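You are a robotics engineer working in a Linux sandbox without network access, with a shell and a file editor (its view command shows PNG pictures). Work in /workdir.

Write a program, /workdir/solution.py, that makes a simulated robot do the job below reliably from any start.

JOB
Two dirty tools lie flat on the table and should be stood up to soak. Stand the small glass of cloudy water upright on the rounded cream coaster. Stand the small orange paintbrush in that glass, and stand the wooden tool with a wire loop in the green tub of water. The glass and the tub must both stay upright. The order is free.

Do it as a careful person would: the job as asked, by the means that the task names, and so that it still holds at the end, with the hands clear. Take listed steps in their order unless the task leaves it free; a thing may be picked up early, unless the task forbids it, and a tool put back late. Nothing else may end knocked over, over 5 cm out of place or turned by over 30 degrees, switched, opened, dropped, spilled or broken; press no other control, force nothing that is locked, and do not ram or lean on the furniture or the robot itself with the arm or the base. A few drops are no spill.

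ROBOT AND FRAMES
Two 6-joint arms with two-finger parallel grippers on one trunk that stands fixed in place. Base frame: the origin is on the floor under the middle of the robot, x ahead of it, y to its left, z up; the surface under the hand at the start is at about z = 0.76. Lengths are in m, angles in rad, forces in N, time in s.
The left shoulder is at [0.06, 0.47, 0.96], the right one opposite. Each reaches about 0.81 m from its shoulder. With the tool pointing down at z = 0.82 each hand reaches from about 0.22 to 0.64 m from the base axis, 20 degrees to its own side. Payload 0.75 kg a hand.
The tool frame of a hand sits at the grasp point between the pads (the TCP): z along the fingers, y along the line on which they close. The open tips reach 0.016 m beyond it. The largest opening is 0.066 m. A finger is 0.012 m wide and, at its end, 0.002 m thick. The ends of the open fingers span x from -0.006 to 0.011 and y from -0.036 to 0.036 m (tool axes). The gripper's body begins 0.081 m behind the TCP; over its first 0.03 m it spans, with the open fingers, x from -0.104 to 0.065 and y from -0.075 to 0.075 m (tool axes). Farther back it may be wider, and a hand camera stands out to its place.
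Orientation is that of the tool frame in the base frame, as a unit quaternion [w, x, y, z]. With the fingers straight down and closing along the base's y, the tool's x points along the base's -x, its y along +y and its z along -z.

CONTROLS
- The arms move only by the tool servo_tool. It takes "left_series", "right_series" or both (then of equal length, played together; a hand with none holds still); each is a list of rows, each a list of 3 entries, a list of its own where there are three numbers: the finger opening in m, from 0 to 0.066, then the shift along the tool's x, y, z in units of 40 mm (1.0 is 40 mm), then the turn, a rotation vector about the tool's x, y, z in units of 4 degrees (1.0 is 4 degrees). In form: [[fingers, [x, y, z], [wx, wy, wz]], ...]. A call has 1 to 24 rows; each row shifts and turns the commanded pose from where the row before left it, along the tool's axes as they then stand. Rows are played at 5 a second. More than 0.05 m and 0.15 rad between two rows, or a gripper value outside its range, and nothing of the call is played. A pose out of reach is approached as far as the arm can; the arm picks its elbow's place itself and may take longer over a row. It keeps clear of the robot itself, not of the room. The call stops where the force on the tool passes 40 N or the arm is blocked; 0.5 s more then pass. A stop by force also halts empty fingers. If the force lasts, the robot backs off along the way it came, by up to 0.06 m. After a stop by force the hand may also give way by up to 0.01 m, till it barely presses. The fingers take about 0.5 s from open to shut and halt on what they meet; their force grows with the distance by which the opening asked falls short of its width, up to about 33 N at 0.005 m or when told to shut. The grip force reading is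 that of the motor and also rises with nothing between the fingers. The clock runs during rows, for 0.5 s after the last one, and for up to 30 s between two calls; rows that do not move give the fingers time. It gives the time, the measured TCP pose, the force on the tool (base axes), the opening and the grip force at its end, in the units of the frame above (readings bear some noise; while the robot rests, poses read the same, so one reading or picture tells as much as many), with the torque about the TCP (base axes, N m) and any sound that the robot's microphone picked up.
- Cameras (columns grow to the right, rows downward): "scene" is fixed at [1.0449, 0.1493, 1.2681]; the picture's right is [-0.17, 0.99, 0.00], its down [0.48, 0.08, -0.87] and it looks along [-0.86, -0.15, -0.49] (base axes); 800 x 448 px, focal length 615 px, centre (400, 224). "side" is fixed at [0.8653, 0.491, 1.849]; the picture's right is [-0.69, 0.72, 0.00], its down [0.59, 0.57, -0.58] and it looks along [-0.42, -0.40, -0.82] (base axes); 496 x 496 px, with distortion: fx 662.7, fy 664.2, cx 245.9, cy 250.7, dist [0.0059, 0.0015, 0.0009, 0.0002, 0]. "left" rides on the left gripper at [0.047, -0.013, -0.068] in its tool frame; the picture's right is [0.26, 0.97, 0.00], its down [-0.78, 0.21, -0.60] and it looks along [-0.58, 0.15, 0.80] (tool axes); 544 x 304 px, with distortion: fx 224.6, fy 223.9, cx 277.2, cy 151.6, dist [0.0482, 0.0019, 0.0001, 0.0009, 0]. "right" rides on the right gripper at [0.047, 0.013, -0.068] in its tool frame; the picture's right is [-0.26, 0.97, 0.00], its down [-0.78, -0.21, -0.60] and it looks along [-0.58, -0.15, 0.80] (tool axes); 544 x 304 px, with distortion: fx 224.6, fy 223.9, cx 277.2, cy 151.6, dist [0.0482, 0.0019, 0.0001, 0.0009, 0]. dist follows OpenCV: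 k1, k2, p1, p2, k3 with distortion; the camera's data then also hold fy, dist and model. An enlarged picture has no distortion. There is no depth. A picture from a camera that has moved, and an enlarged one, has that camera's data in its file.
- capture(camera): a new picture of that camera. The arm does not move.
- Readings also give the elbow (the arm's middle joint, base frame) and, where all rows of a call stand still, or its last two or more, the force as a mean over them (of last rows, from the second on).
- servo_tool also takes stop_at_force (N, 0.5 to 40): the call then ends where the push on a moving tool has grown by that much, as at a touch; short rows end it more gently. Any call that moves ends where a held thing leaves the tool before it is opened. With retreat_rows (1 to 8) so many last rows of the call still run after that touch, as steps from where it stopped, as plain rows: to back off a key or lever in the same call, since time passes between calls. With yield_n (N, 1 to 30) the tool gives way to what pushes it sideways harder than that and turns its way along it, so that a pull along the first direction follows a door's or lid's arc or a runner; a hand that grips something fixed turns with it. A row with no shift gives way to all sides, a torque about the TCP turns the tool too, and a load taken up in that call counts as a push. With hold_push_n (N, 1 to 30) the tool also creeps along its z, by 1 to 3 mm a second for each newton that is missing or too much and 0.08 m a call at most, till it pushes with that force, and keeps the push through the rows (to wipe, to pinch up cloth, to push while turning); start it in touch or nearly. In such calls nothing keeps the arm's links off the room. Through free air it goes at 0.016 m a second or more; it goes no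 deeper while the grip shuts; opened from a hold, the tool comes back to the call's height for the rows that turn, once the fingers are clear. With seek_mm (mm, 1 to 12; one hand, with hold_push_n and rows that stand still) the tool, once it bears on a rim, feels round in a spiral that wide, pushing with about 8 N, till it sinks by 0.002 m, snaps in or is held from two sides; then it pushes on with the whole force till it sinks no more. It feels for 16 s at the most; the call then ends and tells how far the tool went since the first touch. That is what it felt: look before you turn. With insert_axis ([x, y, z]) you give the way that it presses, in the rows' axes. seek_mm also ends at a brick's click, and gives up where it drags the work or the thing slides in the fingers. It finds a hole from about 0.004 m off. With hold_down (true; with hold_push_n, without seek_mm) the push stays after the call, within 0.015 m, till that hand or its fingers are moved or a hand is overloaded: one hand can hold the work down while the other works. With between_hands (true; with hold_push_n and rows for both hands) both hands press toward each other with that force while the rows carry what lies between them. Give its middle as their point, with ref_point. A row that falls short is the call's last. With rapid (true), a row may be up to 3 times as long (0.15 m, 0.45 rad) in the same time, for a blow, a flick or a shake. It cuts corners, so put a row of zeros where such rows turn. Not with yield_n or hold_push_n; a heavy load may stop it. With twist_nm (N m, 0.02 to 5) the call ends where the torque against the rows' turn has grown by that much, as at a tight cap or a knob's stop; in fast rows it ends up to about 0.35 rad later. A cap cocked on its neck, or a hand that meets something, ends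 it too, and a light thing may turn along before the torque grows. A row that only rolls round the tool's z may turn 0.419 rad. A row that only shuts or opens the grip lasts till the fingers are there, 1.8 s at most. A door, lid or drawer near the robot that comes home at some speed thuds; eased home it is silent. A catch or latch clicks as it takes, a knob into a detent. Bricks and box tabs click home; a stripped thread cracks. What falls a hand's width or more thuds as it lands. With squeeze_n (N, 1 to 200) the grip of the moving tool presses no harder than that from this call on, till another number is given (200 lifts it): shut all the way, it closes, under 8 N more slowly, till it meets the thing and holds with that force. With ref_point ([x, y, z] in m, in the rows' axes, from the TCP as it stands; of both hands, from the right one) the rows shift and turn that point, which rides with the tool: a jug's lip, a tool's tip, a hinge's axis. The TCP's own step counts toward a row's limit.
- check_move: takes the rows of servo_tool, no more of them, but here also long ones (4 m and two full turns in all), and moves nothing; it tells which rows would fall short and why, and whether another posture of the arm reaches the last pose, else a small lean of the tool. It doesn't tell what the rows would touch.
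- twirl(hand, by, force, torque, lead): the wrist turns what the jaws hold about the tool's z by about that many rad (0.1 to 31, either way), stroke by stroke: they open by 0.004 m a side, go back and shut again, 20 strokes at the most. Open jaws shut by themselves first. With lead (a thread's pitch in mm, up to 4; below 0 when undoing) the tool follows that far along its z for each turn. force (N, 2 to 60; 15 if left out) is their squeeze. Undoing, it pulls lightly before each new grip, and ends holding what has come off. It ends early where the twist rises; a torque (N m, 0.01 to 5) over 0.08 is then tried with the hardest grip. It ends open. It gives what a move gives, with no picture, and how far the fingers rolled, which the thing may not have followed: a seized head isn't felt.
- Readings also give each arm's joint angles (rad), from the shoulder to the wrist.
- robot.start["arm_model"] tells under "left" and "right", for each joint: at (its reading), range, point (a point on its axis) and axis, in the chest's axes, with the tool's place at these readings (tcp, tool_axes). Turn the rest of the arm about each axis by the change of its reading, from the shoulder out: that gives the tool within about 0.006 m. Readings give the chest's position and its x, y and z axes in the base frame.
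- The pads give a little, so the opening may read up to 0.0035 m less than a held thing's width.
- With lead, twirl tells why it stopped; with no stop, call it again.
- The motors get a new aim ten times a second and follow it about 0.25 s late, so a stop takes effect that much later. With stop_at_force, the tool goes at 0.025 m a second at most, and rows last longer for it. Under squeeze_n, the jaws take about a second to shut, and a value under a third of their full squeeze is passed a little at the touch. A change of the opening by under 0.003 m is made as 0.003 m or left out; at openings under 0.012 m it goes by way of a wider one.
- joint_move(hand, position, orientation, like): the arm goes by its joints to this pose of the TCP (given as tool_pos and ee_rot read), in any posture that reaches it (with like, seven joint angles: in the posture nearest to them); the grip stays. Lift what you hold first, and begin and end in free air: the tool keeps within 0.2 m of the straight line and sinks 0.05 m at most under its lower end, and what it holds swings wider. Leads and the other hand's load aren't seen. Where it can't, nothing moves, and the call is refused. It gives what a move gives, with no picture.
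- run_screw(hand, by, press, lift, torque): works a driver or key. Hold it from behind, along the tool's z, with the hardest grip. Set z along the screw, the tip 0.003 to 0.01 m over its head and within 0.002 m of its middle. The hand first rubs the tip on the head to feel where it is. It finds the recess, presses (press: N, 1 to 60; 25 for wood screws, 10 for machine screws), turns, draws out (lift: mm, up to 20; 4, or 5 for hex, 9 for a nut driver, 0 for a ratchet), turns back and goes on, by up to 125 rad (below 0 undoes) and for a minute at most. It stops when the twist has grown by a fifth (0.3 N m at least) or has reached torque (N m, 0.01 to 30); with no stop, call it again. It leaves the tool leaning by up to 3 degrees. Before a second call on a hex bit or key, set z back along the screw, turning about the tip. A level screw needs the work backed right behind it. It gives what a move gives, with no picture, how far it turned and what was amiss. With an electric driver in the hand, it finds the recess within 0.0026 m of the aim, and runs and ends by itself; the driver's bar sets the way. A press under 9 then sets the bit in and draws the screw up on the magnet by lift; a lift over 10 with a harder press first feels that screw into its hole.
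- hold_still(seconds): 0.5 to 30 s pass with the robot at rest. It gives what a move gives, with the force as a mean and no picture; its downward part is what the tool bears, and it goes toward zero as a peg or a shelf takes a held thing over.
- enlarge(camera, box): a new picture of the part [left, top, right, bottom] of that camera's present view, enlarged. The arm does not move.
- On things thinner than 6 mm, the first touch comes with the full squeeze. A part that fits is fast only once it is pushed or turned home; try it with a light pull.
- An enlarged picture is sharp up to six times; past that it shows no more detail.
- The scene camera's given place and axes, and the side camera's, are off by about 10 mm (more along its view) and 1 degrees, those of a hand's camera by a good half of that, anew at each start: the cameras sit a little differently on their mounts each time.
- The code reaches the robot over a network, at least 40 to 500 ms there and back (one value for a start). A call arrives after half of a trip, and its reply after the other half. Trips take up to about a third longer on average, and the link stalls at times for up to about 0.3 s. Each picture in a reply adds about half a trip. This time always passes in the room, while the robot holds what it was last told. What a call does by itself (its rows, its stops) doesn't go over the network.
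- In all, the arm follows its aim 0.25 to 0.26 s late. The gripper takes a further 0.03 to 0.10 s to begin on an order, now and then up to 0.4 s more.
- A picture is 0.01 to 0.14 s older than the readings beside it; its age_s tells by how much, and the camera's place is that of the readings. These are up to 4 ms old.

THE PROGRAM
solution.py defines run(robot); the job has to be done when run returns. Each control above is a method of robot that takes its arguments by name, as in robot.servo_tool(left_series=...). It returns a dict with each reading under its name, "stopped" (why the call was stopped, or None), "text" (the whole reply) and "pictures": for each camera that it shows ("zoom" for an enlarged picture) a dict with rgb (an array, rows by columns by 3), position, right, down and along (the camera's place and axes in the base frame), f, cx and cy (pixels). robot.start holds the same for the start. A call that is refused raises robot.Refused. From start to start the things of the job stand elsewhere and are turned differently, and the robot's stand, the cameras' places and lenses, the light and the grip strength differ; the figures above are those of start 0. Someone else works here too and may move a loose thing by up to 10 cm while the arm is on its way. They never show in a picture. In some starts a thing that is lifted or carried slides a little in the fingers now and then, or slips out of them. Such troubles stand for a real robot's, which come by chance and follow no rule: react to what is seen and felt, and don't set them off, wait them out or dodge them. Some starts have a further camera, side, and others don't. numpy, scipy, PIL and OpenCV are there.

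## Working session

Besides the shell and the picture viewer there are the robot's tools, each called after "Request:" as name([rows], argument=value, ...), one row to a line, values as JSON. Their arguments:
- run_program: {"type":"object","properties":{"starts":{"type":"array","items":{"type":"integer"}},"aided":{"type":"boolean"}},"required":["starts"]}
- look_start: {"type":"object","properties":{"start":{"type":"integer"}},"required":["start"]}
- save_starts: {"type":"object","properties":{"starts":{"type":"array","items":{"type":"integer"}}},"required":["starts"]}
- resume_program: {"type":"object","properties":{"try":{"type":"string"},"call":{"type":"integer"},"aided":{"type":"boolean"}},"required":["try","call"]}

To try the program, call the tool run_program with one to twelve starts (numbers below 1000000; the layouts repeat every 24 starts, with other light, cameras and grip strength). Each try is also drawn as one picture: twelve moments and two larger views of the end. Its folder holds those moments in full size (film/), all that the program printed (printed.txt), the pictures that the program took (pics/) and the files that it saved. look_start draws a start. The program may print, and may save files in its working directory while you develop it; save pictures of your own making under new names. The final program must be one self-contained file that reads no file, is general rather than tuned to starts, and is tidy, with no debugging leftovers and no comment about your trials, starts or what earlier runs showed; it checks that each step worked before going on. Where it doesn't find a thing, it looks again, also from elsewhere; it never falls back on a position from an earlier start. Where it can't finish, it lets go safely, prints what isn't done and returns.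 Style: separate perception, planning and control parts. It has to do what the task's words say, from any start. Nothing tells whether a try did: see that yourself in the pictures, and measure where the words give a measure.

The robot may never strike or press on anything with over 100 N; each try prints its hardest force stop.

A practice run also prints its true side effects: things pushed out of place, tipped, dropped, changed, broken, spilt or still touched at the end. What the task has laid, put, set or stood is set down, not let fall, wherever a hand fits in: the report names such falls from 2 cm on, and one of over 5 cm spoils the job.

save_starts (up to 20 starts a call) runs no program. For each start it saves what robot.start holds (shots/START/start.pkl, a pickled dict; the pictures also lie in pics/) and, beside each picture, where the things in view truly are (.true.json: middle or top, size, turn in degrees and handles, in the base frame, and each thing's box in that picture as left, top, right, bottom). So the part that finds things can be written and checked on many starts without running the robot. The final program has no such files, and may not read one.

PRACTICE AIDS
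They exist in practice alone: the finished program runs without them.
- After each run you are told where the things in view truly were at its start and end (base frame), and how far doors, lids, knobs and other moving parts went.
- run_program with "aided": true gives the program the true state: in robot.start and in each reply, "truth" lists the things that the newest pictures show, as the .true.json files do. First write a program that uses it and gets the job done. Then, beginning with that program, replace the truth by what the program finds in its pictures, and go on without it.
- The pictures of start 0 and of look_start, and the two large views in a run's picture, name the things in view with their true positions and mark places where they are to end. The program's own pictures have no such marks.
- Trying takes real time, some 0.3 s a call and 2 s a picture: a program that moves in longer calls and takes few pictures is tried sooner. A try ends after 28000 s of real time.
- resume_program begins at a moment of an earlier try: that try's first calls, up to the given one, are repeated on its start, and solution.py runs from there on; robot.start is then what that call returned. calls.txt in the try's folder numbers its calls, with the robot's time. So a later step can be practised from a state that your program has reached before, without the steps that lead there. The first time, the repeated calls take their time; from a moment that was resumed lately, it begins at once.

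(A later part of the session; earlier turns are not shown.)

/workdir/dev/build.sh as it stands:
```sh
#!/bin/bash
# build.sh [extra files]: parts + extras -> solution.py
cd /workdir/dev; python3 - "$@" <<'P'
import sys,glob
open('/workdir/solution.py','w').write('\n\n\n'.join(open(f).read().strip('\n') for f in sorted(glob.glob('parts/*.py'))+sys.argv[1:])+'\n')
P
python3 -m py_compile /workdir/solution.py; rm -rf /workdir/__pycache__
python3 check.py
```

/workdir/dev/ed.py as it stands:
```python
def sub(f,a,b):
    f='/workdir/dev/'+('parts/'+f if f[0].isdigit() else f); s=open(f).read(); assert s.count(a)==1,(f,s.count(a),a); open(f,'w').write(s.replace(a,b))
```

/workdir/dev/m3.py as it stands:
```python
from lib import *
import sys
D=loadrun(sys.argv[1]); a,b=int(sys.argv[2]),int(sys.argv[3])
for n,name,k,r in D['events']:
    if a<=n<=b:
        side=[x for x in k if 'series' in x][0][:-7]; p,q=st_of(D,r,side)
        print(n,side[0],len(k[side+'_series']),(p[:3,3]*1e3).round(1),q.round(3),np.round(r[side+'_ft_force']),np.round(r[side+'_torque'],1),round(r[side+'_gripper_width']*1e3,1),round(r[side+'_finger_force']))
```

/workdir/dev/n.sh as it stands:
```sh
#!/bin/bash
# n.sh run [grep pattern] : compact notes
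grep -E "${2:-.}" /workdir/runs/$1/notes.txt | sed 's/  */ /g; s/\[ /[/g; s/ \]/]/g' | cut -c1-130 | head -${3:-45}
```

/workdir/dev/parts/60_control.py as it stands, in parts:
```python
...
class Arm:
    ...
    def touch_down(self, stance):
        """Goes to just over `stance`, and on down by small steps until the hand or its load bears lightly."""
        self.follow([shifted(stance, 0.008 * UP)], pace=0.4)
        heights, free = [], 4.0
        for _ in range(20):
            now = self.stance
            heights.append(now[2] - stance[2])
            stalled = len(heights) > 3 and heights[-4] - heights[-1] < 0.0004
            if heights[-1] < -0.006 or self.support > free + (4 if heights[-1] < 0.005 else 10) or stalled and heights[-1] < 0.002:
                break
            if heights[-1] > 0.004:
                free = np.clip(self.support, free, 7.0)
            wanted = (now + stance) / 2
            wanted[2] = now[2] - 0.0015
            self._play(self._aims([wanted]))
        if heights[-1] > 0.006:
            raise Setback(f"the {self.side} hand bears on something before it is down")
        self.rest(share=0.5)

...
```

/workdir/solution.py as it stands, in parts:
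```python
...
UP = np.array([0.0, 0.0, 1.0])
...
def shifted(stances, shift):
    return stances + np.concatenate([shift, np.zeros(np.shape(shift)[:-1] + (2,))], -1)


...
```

Request:
run_program(starts=[133,134,135,136], aided=true)

```text
start 133: the program ran to its end; ended at 434 s after 335 calls; force stops 0; side effects: none; picture: runs/019_start133/film.png
truly, at the start (base frame, m): small glass middle [0.493, -0.026, 0.785], turned 134.0 degrees; round clay coaster middle [0.316, 0.063, 0.764], turned -4.0 degrees; small paintbrush middle [0.475, -0.177, 0.762], turned -45.0 degrees; wire loop tool middle [0.366, -0.044, 0.766], turned -150.0 degrees; clay reclaim tub middle [0.543, 0.098, 0.793], turned -140.0 degrees; clear plastic film middle [0.338, 0.251, 0.773], its own corners [[0.254, 0.321, 0.76], [0.241, 0.201, 0.76], [0.422, 0.181, 0.76], [0.436, 0.298, 0.76]], 99% lying open; clear parts tray middle [0.336, 0.245, 0.769], turned -90.0 degrees; instruction leaflet middle [0.327, 0.239, 0.76], its own corners [[0.238, 0.297, 0.76], [0.258, 0.159, 0.76], [0.416, 0.182, 0.76], [0.396, 0.32, 0.76]], 100% lying open; lid middle [0.622, 0.259, 0.88], turned -96.0 degrees
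truly, at the end (base frame, m): small glass middle [0.316, 0.064, 0.793], turned 134.0 degrees; round clay coaster middle [0.316, 0.063, 0.764], turned -4.0 degrees; small paintbrush middle [0.313, 0.073, 0.81], turned -74.0 degrees; wire loop tool middle [0.561, 0.097, 0.813], turned -179.0 degrees; clay reclaim tub middle [0.543, 0.098, 0.793], turned -140.0 degrees; wheel head middle [0.358, 0.596, 0.841], turned -90.0 degrees; wheel speed dial middle [0.362, 0.531, 0.799], turned to 0.0 degrees (shut 0.0, open 180.0); used paper towel middle [0.294, 0.447, 0.765], its own corners [[0.246, 0.477, 0.763], [0.292, 0.39, 0.765], [0.342, 0.416, 0.763], [0.297, 0.504, 0.764]], 100% lying open; used paper towel middle [0.285, 0.471, 0.77], its own corners [[0.24, 0.533, 0.769], [0.302, 0.395, 0.768], [0.329, 0.409, 0.771], [0.267, 0.547, 0.771]], 90% lying open; wheel spindle middle [0.358, 0.596, 0.832], turned to -0.0 degrees (shut 0.0, open 360.0); cardboard box middle [0.376, 0.536, 0.801], turned -71.0 degrees; clear plastic film middle [0.338, 0.251, 0.773], its own corners [[0.254, 0.321, 0.76], [0.241, 0.201, 0.76], [0.422, 0.181, 0.76], [0.436, 0.298, 0.76]], 99% lying open; splash pan middle [0.358, 0.596, 0.827], turned -79.0 degrees; vase shaping guide middle [0.316, 0.517, 0.767], turned -90.0 degrees; clear parts tray middle [0.336, 0.245, 0.769], turned -90.0 degrees; bowl shaping guide middle [0.331, 0.531, 0.767], turned -90.0 degrees
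truly, parts that move: wheel speed dial turns from 0 (shut) to 180 (open) degrees: 0 at the start, 0 to 0 on the way, 0 at the end; wheel spindle turns from 0 (shut) to 360 (open) degrees: -0 at the start, -0 to -0 on the way, -0 at the end; tea light carton lid turns from 0 (shut) to 170 (open) degrees: -0 at the start, -0 to -0 on the way, -0 at the end
Trying again: the wire loop tool is not where it was.

start 134: the program ran to its end; ended at 433 s after 419 calls; force stops 0; side effects: none; picture: runs/019_start134/film.png
truly, at the start (base frame, m): small glass middle [0.544, -0.002, 0.785], turned -2.0 degrees; round clay coaster middle [0.308, 0.146, 0.764], turned 154.0 degrees; small paintbrush middle [0.526, -0.121, 0.762], turned 34.0 degrees; wire loop tool middle [0.291, -0.072, 0.766], turned 155.0 degrees; clay reclaim tub middle [0.482, 0.166, 0.793], turned -24.0 degrees; clear plastic film middle [0.338, 0.301, 0.773], its own corners [[0.254, 0.371, 0.76], [0.241, 0.251, 0.76], [0.422, 0.231, 0.76], [0.436, 0.348, 0.76]], 99% lying open; clear parts tray middle [0.336, 0.295, 0.769], turned -90.0 degrees; instruction leaflet middle [0.327, 0.289, 0.76], its own corners [[0.238, 0.347, 0.76], [0.258, 0.209, 0.76], [0.416, 0.232, 0.76], [0.396, 0.37, 0.76]], 100% lying open; lid middle [0.622, 0.309, 0.88], turned -96.0 degrees
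truly, at the end (base frame, m): small glass middle [0.314, 0.144, 0.793], turned 50.0 degrees; round clay coaster middle [0.308, 0.146, 0.764], turned 154.0 degrees; small paintbrush middle [0.314, 0.154, 0.81], turned -91.0 degrees; wire loop tool middle [0.496, 0.181, 0.814], turned -132.0 degrees; clay reclaim tub middle [0.482, 0.166, 0.793], turned -24.0 degrees; clear plastic film middle [0.338, 0.301, 0.773], its own corners [[0.254, 0.371, 0.76], [0.241, 0.251, 0.76], [0.422, 0.231, 0.76], [0.436, 0.348, 0.76]], 99% lying open; clear parts tray middle [0.336, 0.295, 0.769], turned -90.0 degrees; instruction leaflet middle [0.327, 0.289, 0.76], its own corners [[0.238, 0.347, 0.76], [0.258, 0.209, 0.76], [0.416, 0.232, 0.76], [0.396, 0.37, 0.76]], 100% lying open; used paper towel middle [0.294, 0.497, 0.765], its own corners [[0.246, 0.528, 0.763], [0.291, 0.44, 0.765], [0.342, 0.466, 0.763], [0.297, 0.554, 0.764]], 100% lying open; used paper towel middle [0.284, 0.521, 0.77], its own corners [[0.239, 0.583, 0.769], [0.302, 0.445, 0.768], [0.329, 0.459, 0.771], [0.266, 0.597, 0.771]], 90% lying open; wheel speed dial middle [0.362, 0.581, 0.799], turned to 0.0 degrees (shut 0.0, open 180.0); lid middle [0.622, 0.309, 0.88], turned -96.0 degrees; cardboard box middle [0.376, 0.586, 0.801], turned -71.0 degrees; wheel head middle [0.358, 0.646, 0.841], turned -90.0 degrees; vase shaping guide middle [0.316, 0.567, 0.767], turned -90.0 degrees; torn foil strip middle [0.544, 0.562, 0.832], turned -90.0 degrees
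truly, parts that move: wheel speed dial turns from 0 (shut) to 180 (open) degrees: 0 at the start, 0 to 0 on the way, 0 at the end; tea light carton lid turns from 0 (shut) to 170 (open) degrees: -0 at the start, -0 to -0 on the way, -0 at the end
Trying again: the wire loop tool is not where it was.
Trying again: the wire loop tool is not in the right hand.

start 135: the program ran to its end; ended at 374 s after 379 calls; force stops 0; side effects: none; picture: runs/019_start135/film.png
truly, at the start (base frame, m): small glass middle [0.53, 0.002, 0.785], turned -121.0 degrees; round clay coaster middle [0.297, -0.087, 0.764], turned 25.0 degrees; small paintbrush middle [0.593, -0.126, 0.762], turned 28.0 degrees; wire loop tool middle [0.454, -0.149, 0.766], turned -9.0 degrees; clay reclaim tub middle [0.563, 0.171, 0.793], turned 84.0 degrees; clear plastic film middle [0.388, 0.201, 0.773], its own corners [[0.304, 0.271, 0.76], [0.291, 0.151, 0.76], [0.472, 0.131, 0.76], [0.486, 0.248, 0.76]], 99% lying open; clear parts tray middle [0.386, 0.195, 0.769], turned -90.0 degrees; instruction leaflet middle [0.377, 0.189, 0.76], its own corners [[0.288, 0.247, 0.76], [0.308, 0.109, 0.76], [0.466, 0.132, 0.76], [0.446, 0.27, 0.76]], 100% lying open; lid middle [0.672, 0.209, 0.88], turned -96.0 degrees; used paper towel middle [0.344, 0.397, 0.765], its own corners [[0.296, 0.427, 0.763], [0.342, 0.34, 0.765], [0.392, 0.366, 0.763], [0.347, 0.454, 0.764]], 100% lying open; used paper towel middle [0.335, 0.421, 0.77], its own corners [[0.29, 0.483, 0.769], [0.352, 0.345, 0.768], [0.379, 0.359, 0.771], [0.317, 0.497, 0.771]], 90% lying open; vitamin bottle middle [0.672, 0.209, 0.823], turned -96.0 degrees; vase shaping guide middle [0.366, 0.467, 0.767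], turned -90.0 degrees; wheel speed dial middle [0.412, 0.481, 0.799], turned to 0.0 degrees (shut 0.0, open 180.0); cardboard box middle [0.426, 0.486, 0.801], turned -71.0 degrees; bowl shaping guide middle [0.381, 0.481, 0.767], turned -90.0 degrees
truly, at the end (base frame, m): small glass middle [0.299, -0.089, 0.793], turned -150.0 degrees; round clay coaster middle [0.297, -0.087, 0.764], turned 25.0 degrees; small paintbrush middle [0.289, -0.086, 0.81], turned -14.0 degrees; wire loop tool middle [0.57, 0.152, 0.814], turned 104.0 degrees; clay reclaim tub middle [0.563, 0.171, 0.793], turned 84.0 degrees; wheel head middle [0.408, 0.546, 0.841], turned -90.0 degrees; wheel speed dial middle [0.412, 0.481, 0.799], turned to 0.0 degrees (shut 0.0, open 180.0); used paper towel middle [0.335, 0.421, 0.77], its own corners [[0.29, 0.483, 0.769], [0.352, 0.345, 0.768], [0.379, 0.359, 0.771], [0.317, 0.497, 0.771]], 90% lying open; splash pan middle [0.408, 0.546, 0.827], turned -79.0 degrees; used paper towel middle [0.344, 0.397, 0.765], its own corners [[0.296, 0.427, 0.763], [0.342, 0.34, 0.765], [0.392, 0.366, 0.763], [0.347, 0.454, 0.764]], 100% lying open; cardboard box middle [0.426, 0.486, 0.801], turned -71.0 degrees; vase shaping guide middle [0.366, 0.467, 0.767], turned -90.0 degrees; bowl shaping guide middle [0.381, 0.481, 0.767], turned -90.0 degrees; mini pottery wheel middle [0.408, 0.546, 0.796], turned -79.0 degrees; clay comb middle [0.34, 0.544, 0.764], turned -90.0 degrees; clear plastic film middle [0.388, 0.201, 0.773], its own corners [[0.304, 0.271, 0.76], [0.291, 0.151, 0.76], [0.472, 0.131, 0.76], [0.486, 0.248, 0.76]], 99% lying open
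truly, parts that move: wheel speed dial turns from 0 (shut) to 180 (open) degrees: 0 at the start, 0 to 0 on the way, 0 at the end
Trying again: the paintbrush is not in the right hand.

start 136: the program ran to its end; ended at 310 s after 306 calls; force stops 0; side effects: none; picture: runs/019_start136/film.png
truly, at the start (base frame, m): small glass middle [0.556, 0.051, 0.785], turned 86.0 degrees; round clay coaster middle [0.345, -0.04, 0.764], turned 39.0 degrees; small paintbrush middle [0.43, -0.002, 0.762], turned 79.0 degrees; wire loop tool middle [0.233, 0.003, 0.766], turned 117.0 degrees; clay reclaim tub middle [0.497, 0.156, 0.793], turned -68.0 degrees; clear plastic film middle [0.338, 0.251, 0.773], its own corners [[0.254, 0.321, 0.76], [0.241, 0.201, 0.76], [0.422, 0.181, 0.76], [0.436, 0.298, 0.76]], 99% lying open; clear parts tray middle [0.336, 0.245, 0.769], turned -90.0 degrees; instruction leaflet middle [0.327, 0.239, 0.76], its own corners [[0.238, 0.297, 0.76], [0.258, 0.159, 0.76], [0.416, 0.182, 0.76], [0.396, 0.32, 0.76]], 100% lying open; lid middle [0.622, 0.259, 0.88], turned -96.0 degrees
truly, at the end (base frame, m): small glass middle [0.345, -0.044, 0.793], turned 85.0 degrees; round clay coaster middle [0.345, -0.04, 0.764], turned 39.0 degrees; small paintbrush middle [0.338, -0.036, 0.81], turned -41.0 degrees; wire loop tool middle [0.487, 0.14, 0.813], turned 66.0 degrees; clay reclaim tub middle [0.497, 0.156, 0.793], turned -68.0 degrees; wheel head middle [0.358, 0.596, 0.841], turned -90.0 degrees; wheel speed dial middle [0.362, 0.531, 0.799], turned to 0.0 degrees (shut 0.0, open 180.0); used paper towel middle [0.294, 0.447, 0.765], its own corners [[0.246, 0.478, 0.763], [0.291, 0.39, 0.765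], [0.342, 0.416, 0.763], [0.297, 0.504, 0.764]], 100% lying open; used paper towel middle [0.284, 0.471, 0.77], its own corners [[0.239, 0.533, 0.769], [0.302, 0.395, 0.768], [0.329, 0.409, 0.771], [0.266, 0.547, 0.771]], 90% lying open; cardboard box middle [0.376, 0.536, 0.801], turned -71.0 degrees; splash pan middle [0.358, 0.596, 0.827], turned -79.0 degrees; clear plastic film middle [0.338, 0.251, 0.773], its own corners [[0.254, 0.321, 0.76], [0.241, 0.201, 0.76], [0.422, 0.181, 0.76], [0.436, 0.298, 0.76]], 99% lying open; vase shaping guide middle [0.316, 0.517, 0.767], turned -90.0 degrees; bowl shaping guide middle [0.331, 0.532, 0.767], turned -90.0 degrees; clear parts tray middle [0.336, 0.245, 0.769], turned -90.0 degrees; instruction leaflet middle [0.327, 0.239, 0.76], its own corners [[0.238, 0.297, 0.76], [0.258, 0.159, 0.76], [0.416, 0.182, 0.76], [0.396, 0.32, 0.76]], 100% lying open
truly, parts that move: wheel speed dial turns from 0 (shut) to 180 (open) degrees: 0 at the start, 0 to 0 on the way, 0 at the end; wheel spindle turns from 0 (shut) to 360 (open) degrees: -0 at the start, -0 to -0 on the way, -0 at the end
```

```bash
cd /workdir/dev; for s in 133 134 135 136; do echo == $s; ./n.sh 019_start$s 'MOVE [wp]|skew|LET|touched|gripped|STOP|hand glass|near coast' | grep -vE 'w 4[0-9]\.' | cut -c1-105 | sed 's/ nv 4//; s/<run_path>.Setback//' | grep -vE 'xx' | awk '/near coast/{c++; if(c>2) next} /hand glass/{g++; if(g!=2) next} {print}'; done
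```

```text
== 133
[121 174s] skew wanted 0 hold axis [-30.7 -1.2 -95.2]
[128 181s] L8 hand glass cert 2.40 shift [0.9 0. -0.3] 0.90 err [2.1 -0.5 0.7] 0.99
[128 181s] L9 near coast cert 1.26 shift [-0. 0.7 0.] err [0.9 0.3 0.] 0.00
[134 188s] L11 near coast cert 1.14 shift [-1. -0.4 0.] err [-0. -0.1 0.] 0.00
[140 199s] touched [0.8 -0.4 -1.7] fz 3.80
[166 215s] MOVE paint right cost 0.98 (0.455 -0.156 0.777 101 -8) grip 0.074
[186 252s] touched [0.7 -1.2 -1.2] fz 6.10
[187 255s] gripped w 4.30 fz 3.90
[193 259s] skew wanted 0.60 hold axis [-99.6 0.5 -9.4]
[235 299s] MOVE wire left cost 1.31 (0.408 -0.018 0.777 -115 24) grip 0.120
[242 321s] LET_GO : the wire loop tool is not where it was
[266 334s] MOVE wire left cost 1.68 (0.343 -0.084 0.777 64 -24) grip 0.120
[286 375s] touched [0.7 0.1 -1.8] fz 5.40
[287 378s] gripped w 10.40 fz 7.10
[293 382s] skew wanted 0.60 hold axis [-92.9 2.9 -37.]
== 134
[120 144s] skew wanted 0 hold axis [-50.6 -1.8 -86.2]
[126 152s] L8 hand glass cert 2.57 shift [6.5 -1. 9.2] 1.83 err [0.8 4.3 1.9] 1.04
[126 152s] L9 near coast cert 0.95 shift [2.7 1.6 0.] err [3.7 3.9 0.] 0.00
[132 157s] L11 near coast cert 1.11 shift [-0.9 -1. 0.] err [2.9 2.9 0.] 0.00
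[144 170s] touched [2.2 -1.6 0.9] fz 2.60
[169 181s] MOVE paint right cost 1.15 (0.504 -0.133 0.777 182 -8) grip 0.074
[195 218s] touched [1.5 1.7 -2.5] fz 3.80
[196 226s] gripped w 5.10 fz 3.90
[202 230s] skew wanted 0.60 hold axis [-99.2 -1.4 -12.4]
[246 267s] MOVE wire right relayed cost 2.30 (0.333 -0.087 0.776 120 0) grip 0.115
[252 284s] LET_GO : the wire loop tool is not where it was
[296 294s] MOVE wire right relayed cost 2.34 (0.382 -0.027 0.776 125 0) grip 0.078
[319 334s] touched [-0.1 -0.1 2.6] fz 1.60
[320 337s] STOPPED stopped in row 7 (right hand): the held thing left the tool; the commanded pose is now
[321 339s] gripped w 0.00 fz -0.10
[321 339s] LET_GO : the wire loop tool is not in the right hand
[346 352s] MOVE wire left cost 2.34 (0.406 -0.065 0.777 -211 -24) grip 0.110
[369 383s] touched [1.6 -0.2 -1.7] fz -0.10
[370 390s] gripped w 10.50 fz -0.20
[376 393s] skew wanted 0.60 hold axis [89.9 -0.2 43.8]
== 135
[122 140s] skew wanted 0 hold axis [-50.5 -0.7 -86.3]
[128 146s] L8 hand glass cert 2.78 shift [1.1 0. 0.2] 1.57 err [0.5 -0.7 0.8] 1.61
[128 146s] L9 near coast cert 0.95 shift [-1.1 -0.7 0.] err [-1.6 -2.5 0.] 0.00
[134 152s] L11 near coast cert 1.12 shift [0.6 0.7 0.] err [-1. -1.9 0.] 0.00
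[149 166s] touched [1.8 0.8 1.9] fz 2.00
[174 178s] MOVE paint right cost 1.66 (0.567 -0.147 0.777 79 16) grip 0.076
[196 206s] touched [1.6 2.3 1.9] fz -0.90
[197 209s] gripped w 0.00 fz 2.10
[197 209s] LET_GO : the paintbrush is not in the right hand
[222 221s] MOVE paint right cost 1.57 (0.562 -0.141 0.777 166 -16) grip 0.076
[248 254s] touched [0.8 1.1 -0.3] fz 5.50
[249 262s] gripped w 4.30 fz 3.80
[255 266s] skew wanted 0.90 hold axis [-96.5 -0.1 -26.1]
[310 294s] MOVE wire left cost 1.39 (0.428 -0.063 0.777 -55 24) grip 0.120
[329 323s] touched [0.7 0.1 2.] fz 4.00
[330 325s] gripped w 10.80 fz 2.40
[336 329s] skew wanted 0.90 hold axis [92.5 -3.4 -37.8]
== 136
[117 138s] skew wanted 0 hold axis [-32.2 0.5 -94.7]
[124 144s] L8 hand glass cert 2.43 shift [-0.6 1.1 0.8] 1.67 err [0.6 -4.9 1.4] 1.53
[124 144s] L9 near coast cert 1.73 shift [0. 0.7 0.] err [-1.1 -5. 0.] 0.00
[130 149s] L11 near coast cert 1.29 shift [-0. 0. 0.] err [-1.1 -5. 0.] 0.00
[140 160s] touched [1.5 -0.9 0.8] fz 4.40
[166 173s] MOVE wire left cost 0.83 (0.254 -0.040 0.776 -114 0) grip 0.115
[186 199s] touched [1.7 0.2 0.3] fz 7.50
[187 202s] gripped w 10.50 fz 7.10
[193 206s] skew wanted 0.90 hold axis [-99.9 -3.6 0.]
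[238 239s] MOVE paint right cost 1.13 (0.422 -0.035 0.777 206 -8) grip 0.074
[261 269s] touched [0.8 1. -2.] fz 6.40
[262 272s] gripped w 4.10 fz 3.30
[268 276s] skew wanted 0.90 hold axis [-99.2 -1.5 -12.9]
```

```bash
cd /workdir/dev; export OMP_NUM_THREADS=1 OPENBLAS_NUM_THREADS=1; sed -i "s/,np.round(r\[side+'_torque'\],1)//; s/,round(r\[side+'_finger_force'\])//" m3.py; python3 m3.py 019_start134 308 320;  python3 m3.py 019_start135 186 197; python3 m3.py 019_start135 325 330
```

```text
310 r 3 [389.1 -30.3 786.8] [ 0.895  0.883  1.082  0.058  1.21  -1.143] [-12. -14.   3.] 35.7
311 r 1 [387.4 -30.3 784.7] [ 0.895  0.892  1.072  0.065  1.223 -1.141] [-16. -20.   2.] 35.7
312 r 1 [389.5 -29.3 784.4] [ 0.895  0.892  1.073  0.059  1.211 -1.143] [14. 18. -1.] 35.7
313 r 1 [388.1 -31.3 780.8] [ 0.895  0.892  1.086  0.059  1.203 -1.141] [16. 17. -2.] 35.7
314 r 1 [388.  -30.7 780.8] [ 0.895  0.892  1.086  0.061  1.201 -1.141] [2. 1. 4.] 35.7
315 r 1 [386.6 -31.4 777.2] [ 0.895  0.897  1.089  0.065  1.199 -1.147] [-4. -5.  3.] 35.7
316 r 1 [388.5 -30.7 777.2] [ 0.895  0.897  1.089  0.059  1.19  -1.145] [5. 4. 5.] 35.7
317 r 1 [387.6 -30.  777.2] [ 0.897  0.897  1.089  0.059  1.19  -1.141] [-6. -9.  0.] 35.7
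318 r 1 [387.6 -30.  777.2] [ 0.897  0.897  1.089  0.059  1.19  -1.141] [ -7. -10.   3.] 35.7
319 r 1 [386.4 -29.8 778.6] [ 0.899  0.897  1.084  0.059  1.201 -1.141] [-14. -18.   2.] 35.7
320 r 8 [389.  -28.5 784.1] [ 0.897  0.888  1.082  0.058  1.199 -1.143] [-5. -7. -0.] 0.0
187 r 3 [ 568.3 -144.2  786. ] [ 0.489  0.983  0.918  0.288  1.061 -0.946] [-20. -11.   5.] 28.9
188 r 1 [ 569.8 -141.8  787.3] [ 0.489  0.983  0.916  0.297  1.052 -0.949] [3. 1. 5.] 28.9
189 r 1 [ 566.9 -143.   786.8] [ 0.489  0.983  0.916  0.297  1.068 -0.951] [-8. -4.  4.] 28.9
190 r 1 [ 564.5 -145.3  781.2] [ 0.489  0.984  0.932  0.293  1.059 -0.953] [18. 10. -1.] 28.9
191 r 1 [ 565.7 -145.5  780.7] [ 0.489  0.984  0.934  0.29   1.051 -0.953] [17.  8. -2.] 28.9
192 r 1 [ 566.6 -145.7  778.3] [ 0.489  0.986  0.939  0.288  1.038 -0.955] [-13.  -8.   8.] 28.9
193 r 1 [ 567.9 -143.3  778.5] [ 0.489  0.998  0.915  0.295  1.052 -0.955] [-22. -12.   4.] 28.9
194 r 1 [ 568.4 -143.3  779. ] [ 0.49   0.998  0.913  0.29   1.052 -0.951] [ 5.  2. -1.] 28.9
195 r 1 [ 568.2 -142.9  778.5] [ 0.49   0.998  0.915  0.293  1.049 -0.951] [16.  8. -1.] 28.9
196 r 1 [ 568.1 -142.6  778.6] [ 0.49   0.998  0.915  0.295  1.049 -0.951] [-16.  -7.  -1.] 28.9
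197 r 8 [ 568.7 -138.2  782.7] [ 0.494  0.995  0.909  0.302  1.047 -0.951] [13.  8.  2.] 0.0
325 l 1 [430.4 -64.1 783.9] [ 0.965  1.016  0.899 -0.017  0.82  -0.014] [ 3. -4.  5.] 35.9
326 l 1 [428.6 -63.8 780.9] [ 0.967  1.019  0.902 -0.017  0.819 -0.016] [-3.  3.  5.] 35.9
327 l 1 [430.  -63.6 778.9] [ 0.967  1.023  0.902 -0.026  0.812 -0.017] [ 3. -2.  4.] 35.9
328 l 1 [430.3 -64.  778.7] [ 0.965  1.023  0.904 -0.017  0.806 -0.023] [  8. -10.  10.] 35.9
329 l 1 [430.2 -64.1 778.7] [ 0.965  1.023  0.904 -0.016  0.806 -0.026] [-10.  16.   4.] 35.9
330 l 8 [431.2 -63.2 777.9] [ 0.963  1.025  0.902 -0.016  0.808 -0.026] [-12.  16.   2.] 10.8
```

```bash
cd /workdir/dev; python3 - <<'E'
from ed import sub
sub('60_control.py','''            if heights[-1] > 0.004:
                free = np.clip(self.support, free, 7.0)
            wanted = (now + stance) / 2
            wanted[2] = now[2] - 0.0015
''','''            wanted = shifted(now, -0.0015 * UP)
            if heights[-1] > 0.004:
                free = np.clip(self.support, free, 7.0)
                wanted[[0, 1, 3, 4]] = (now + stance)[[0, 1, 3, 4]] / 2
''')
E
./build.sh recorder.py && grep -c "wanted\[\[0" ../solution.py
```

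```text
unused: ['_time']
1
```

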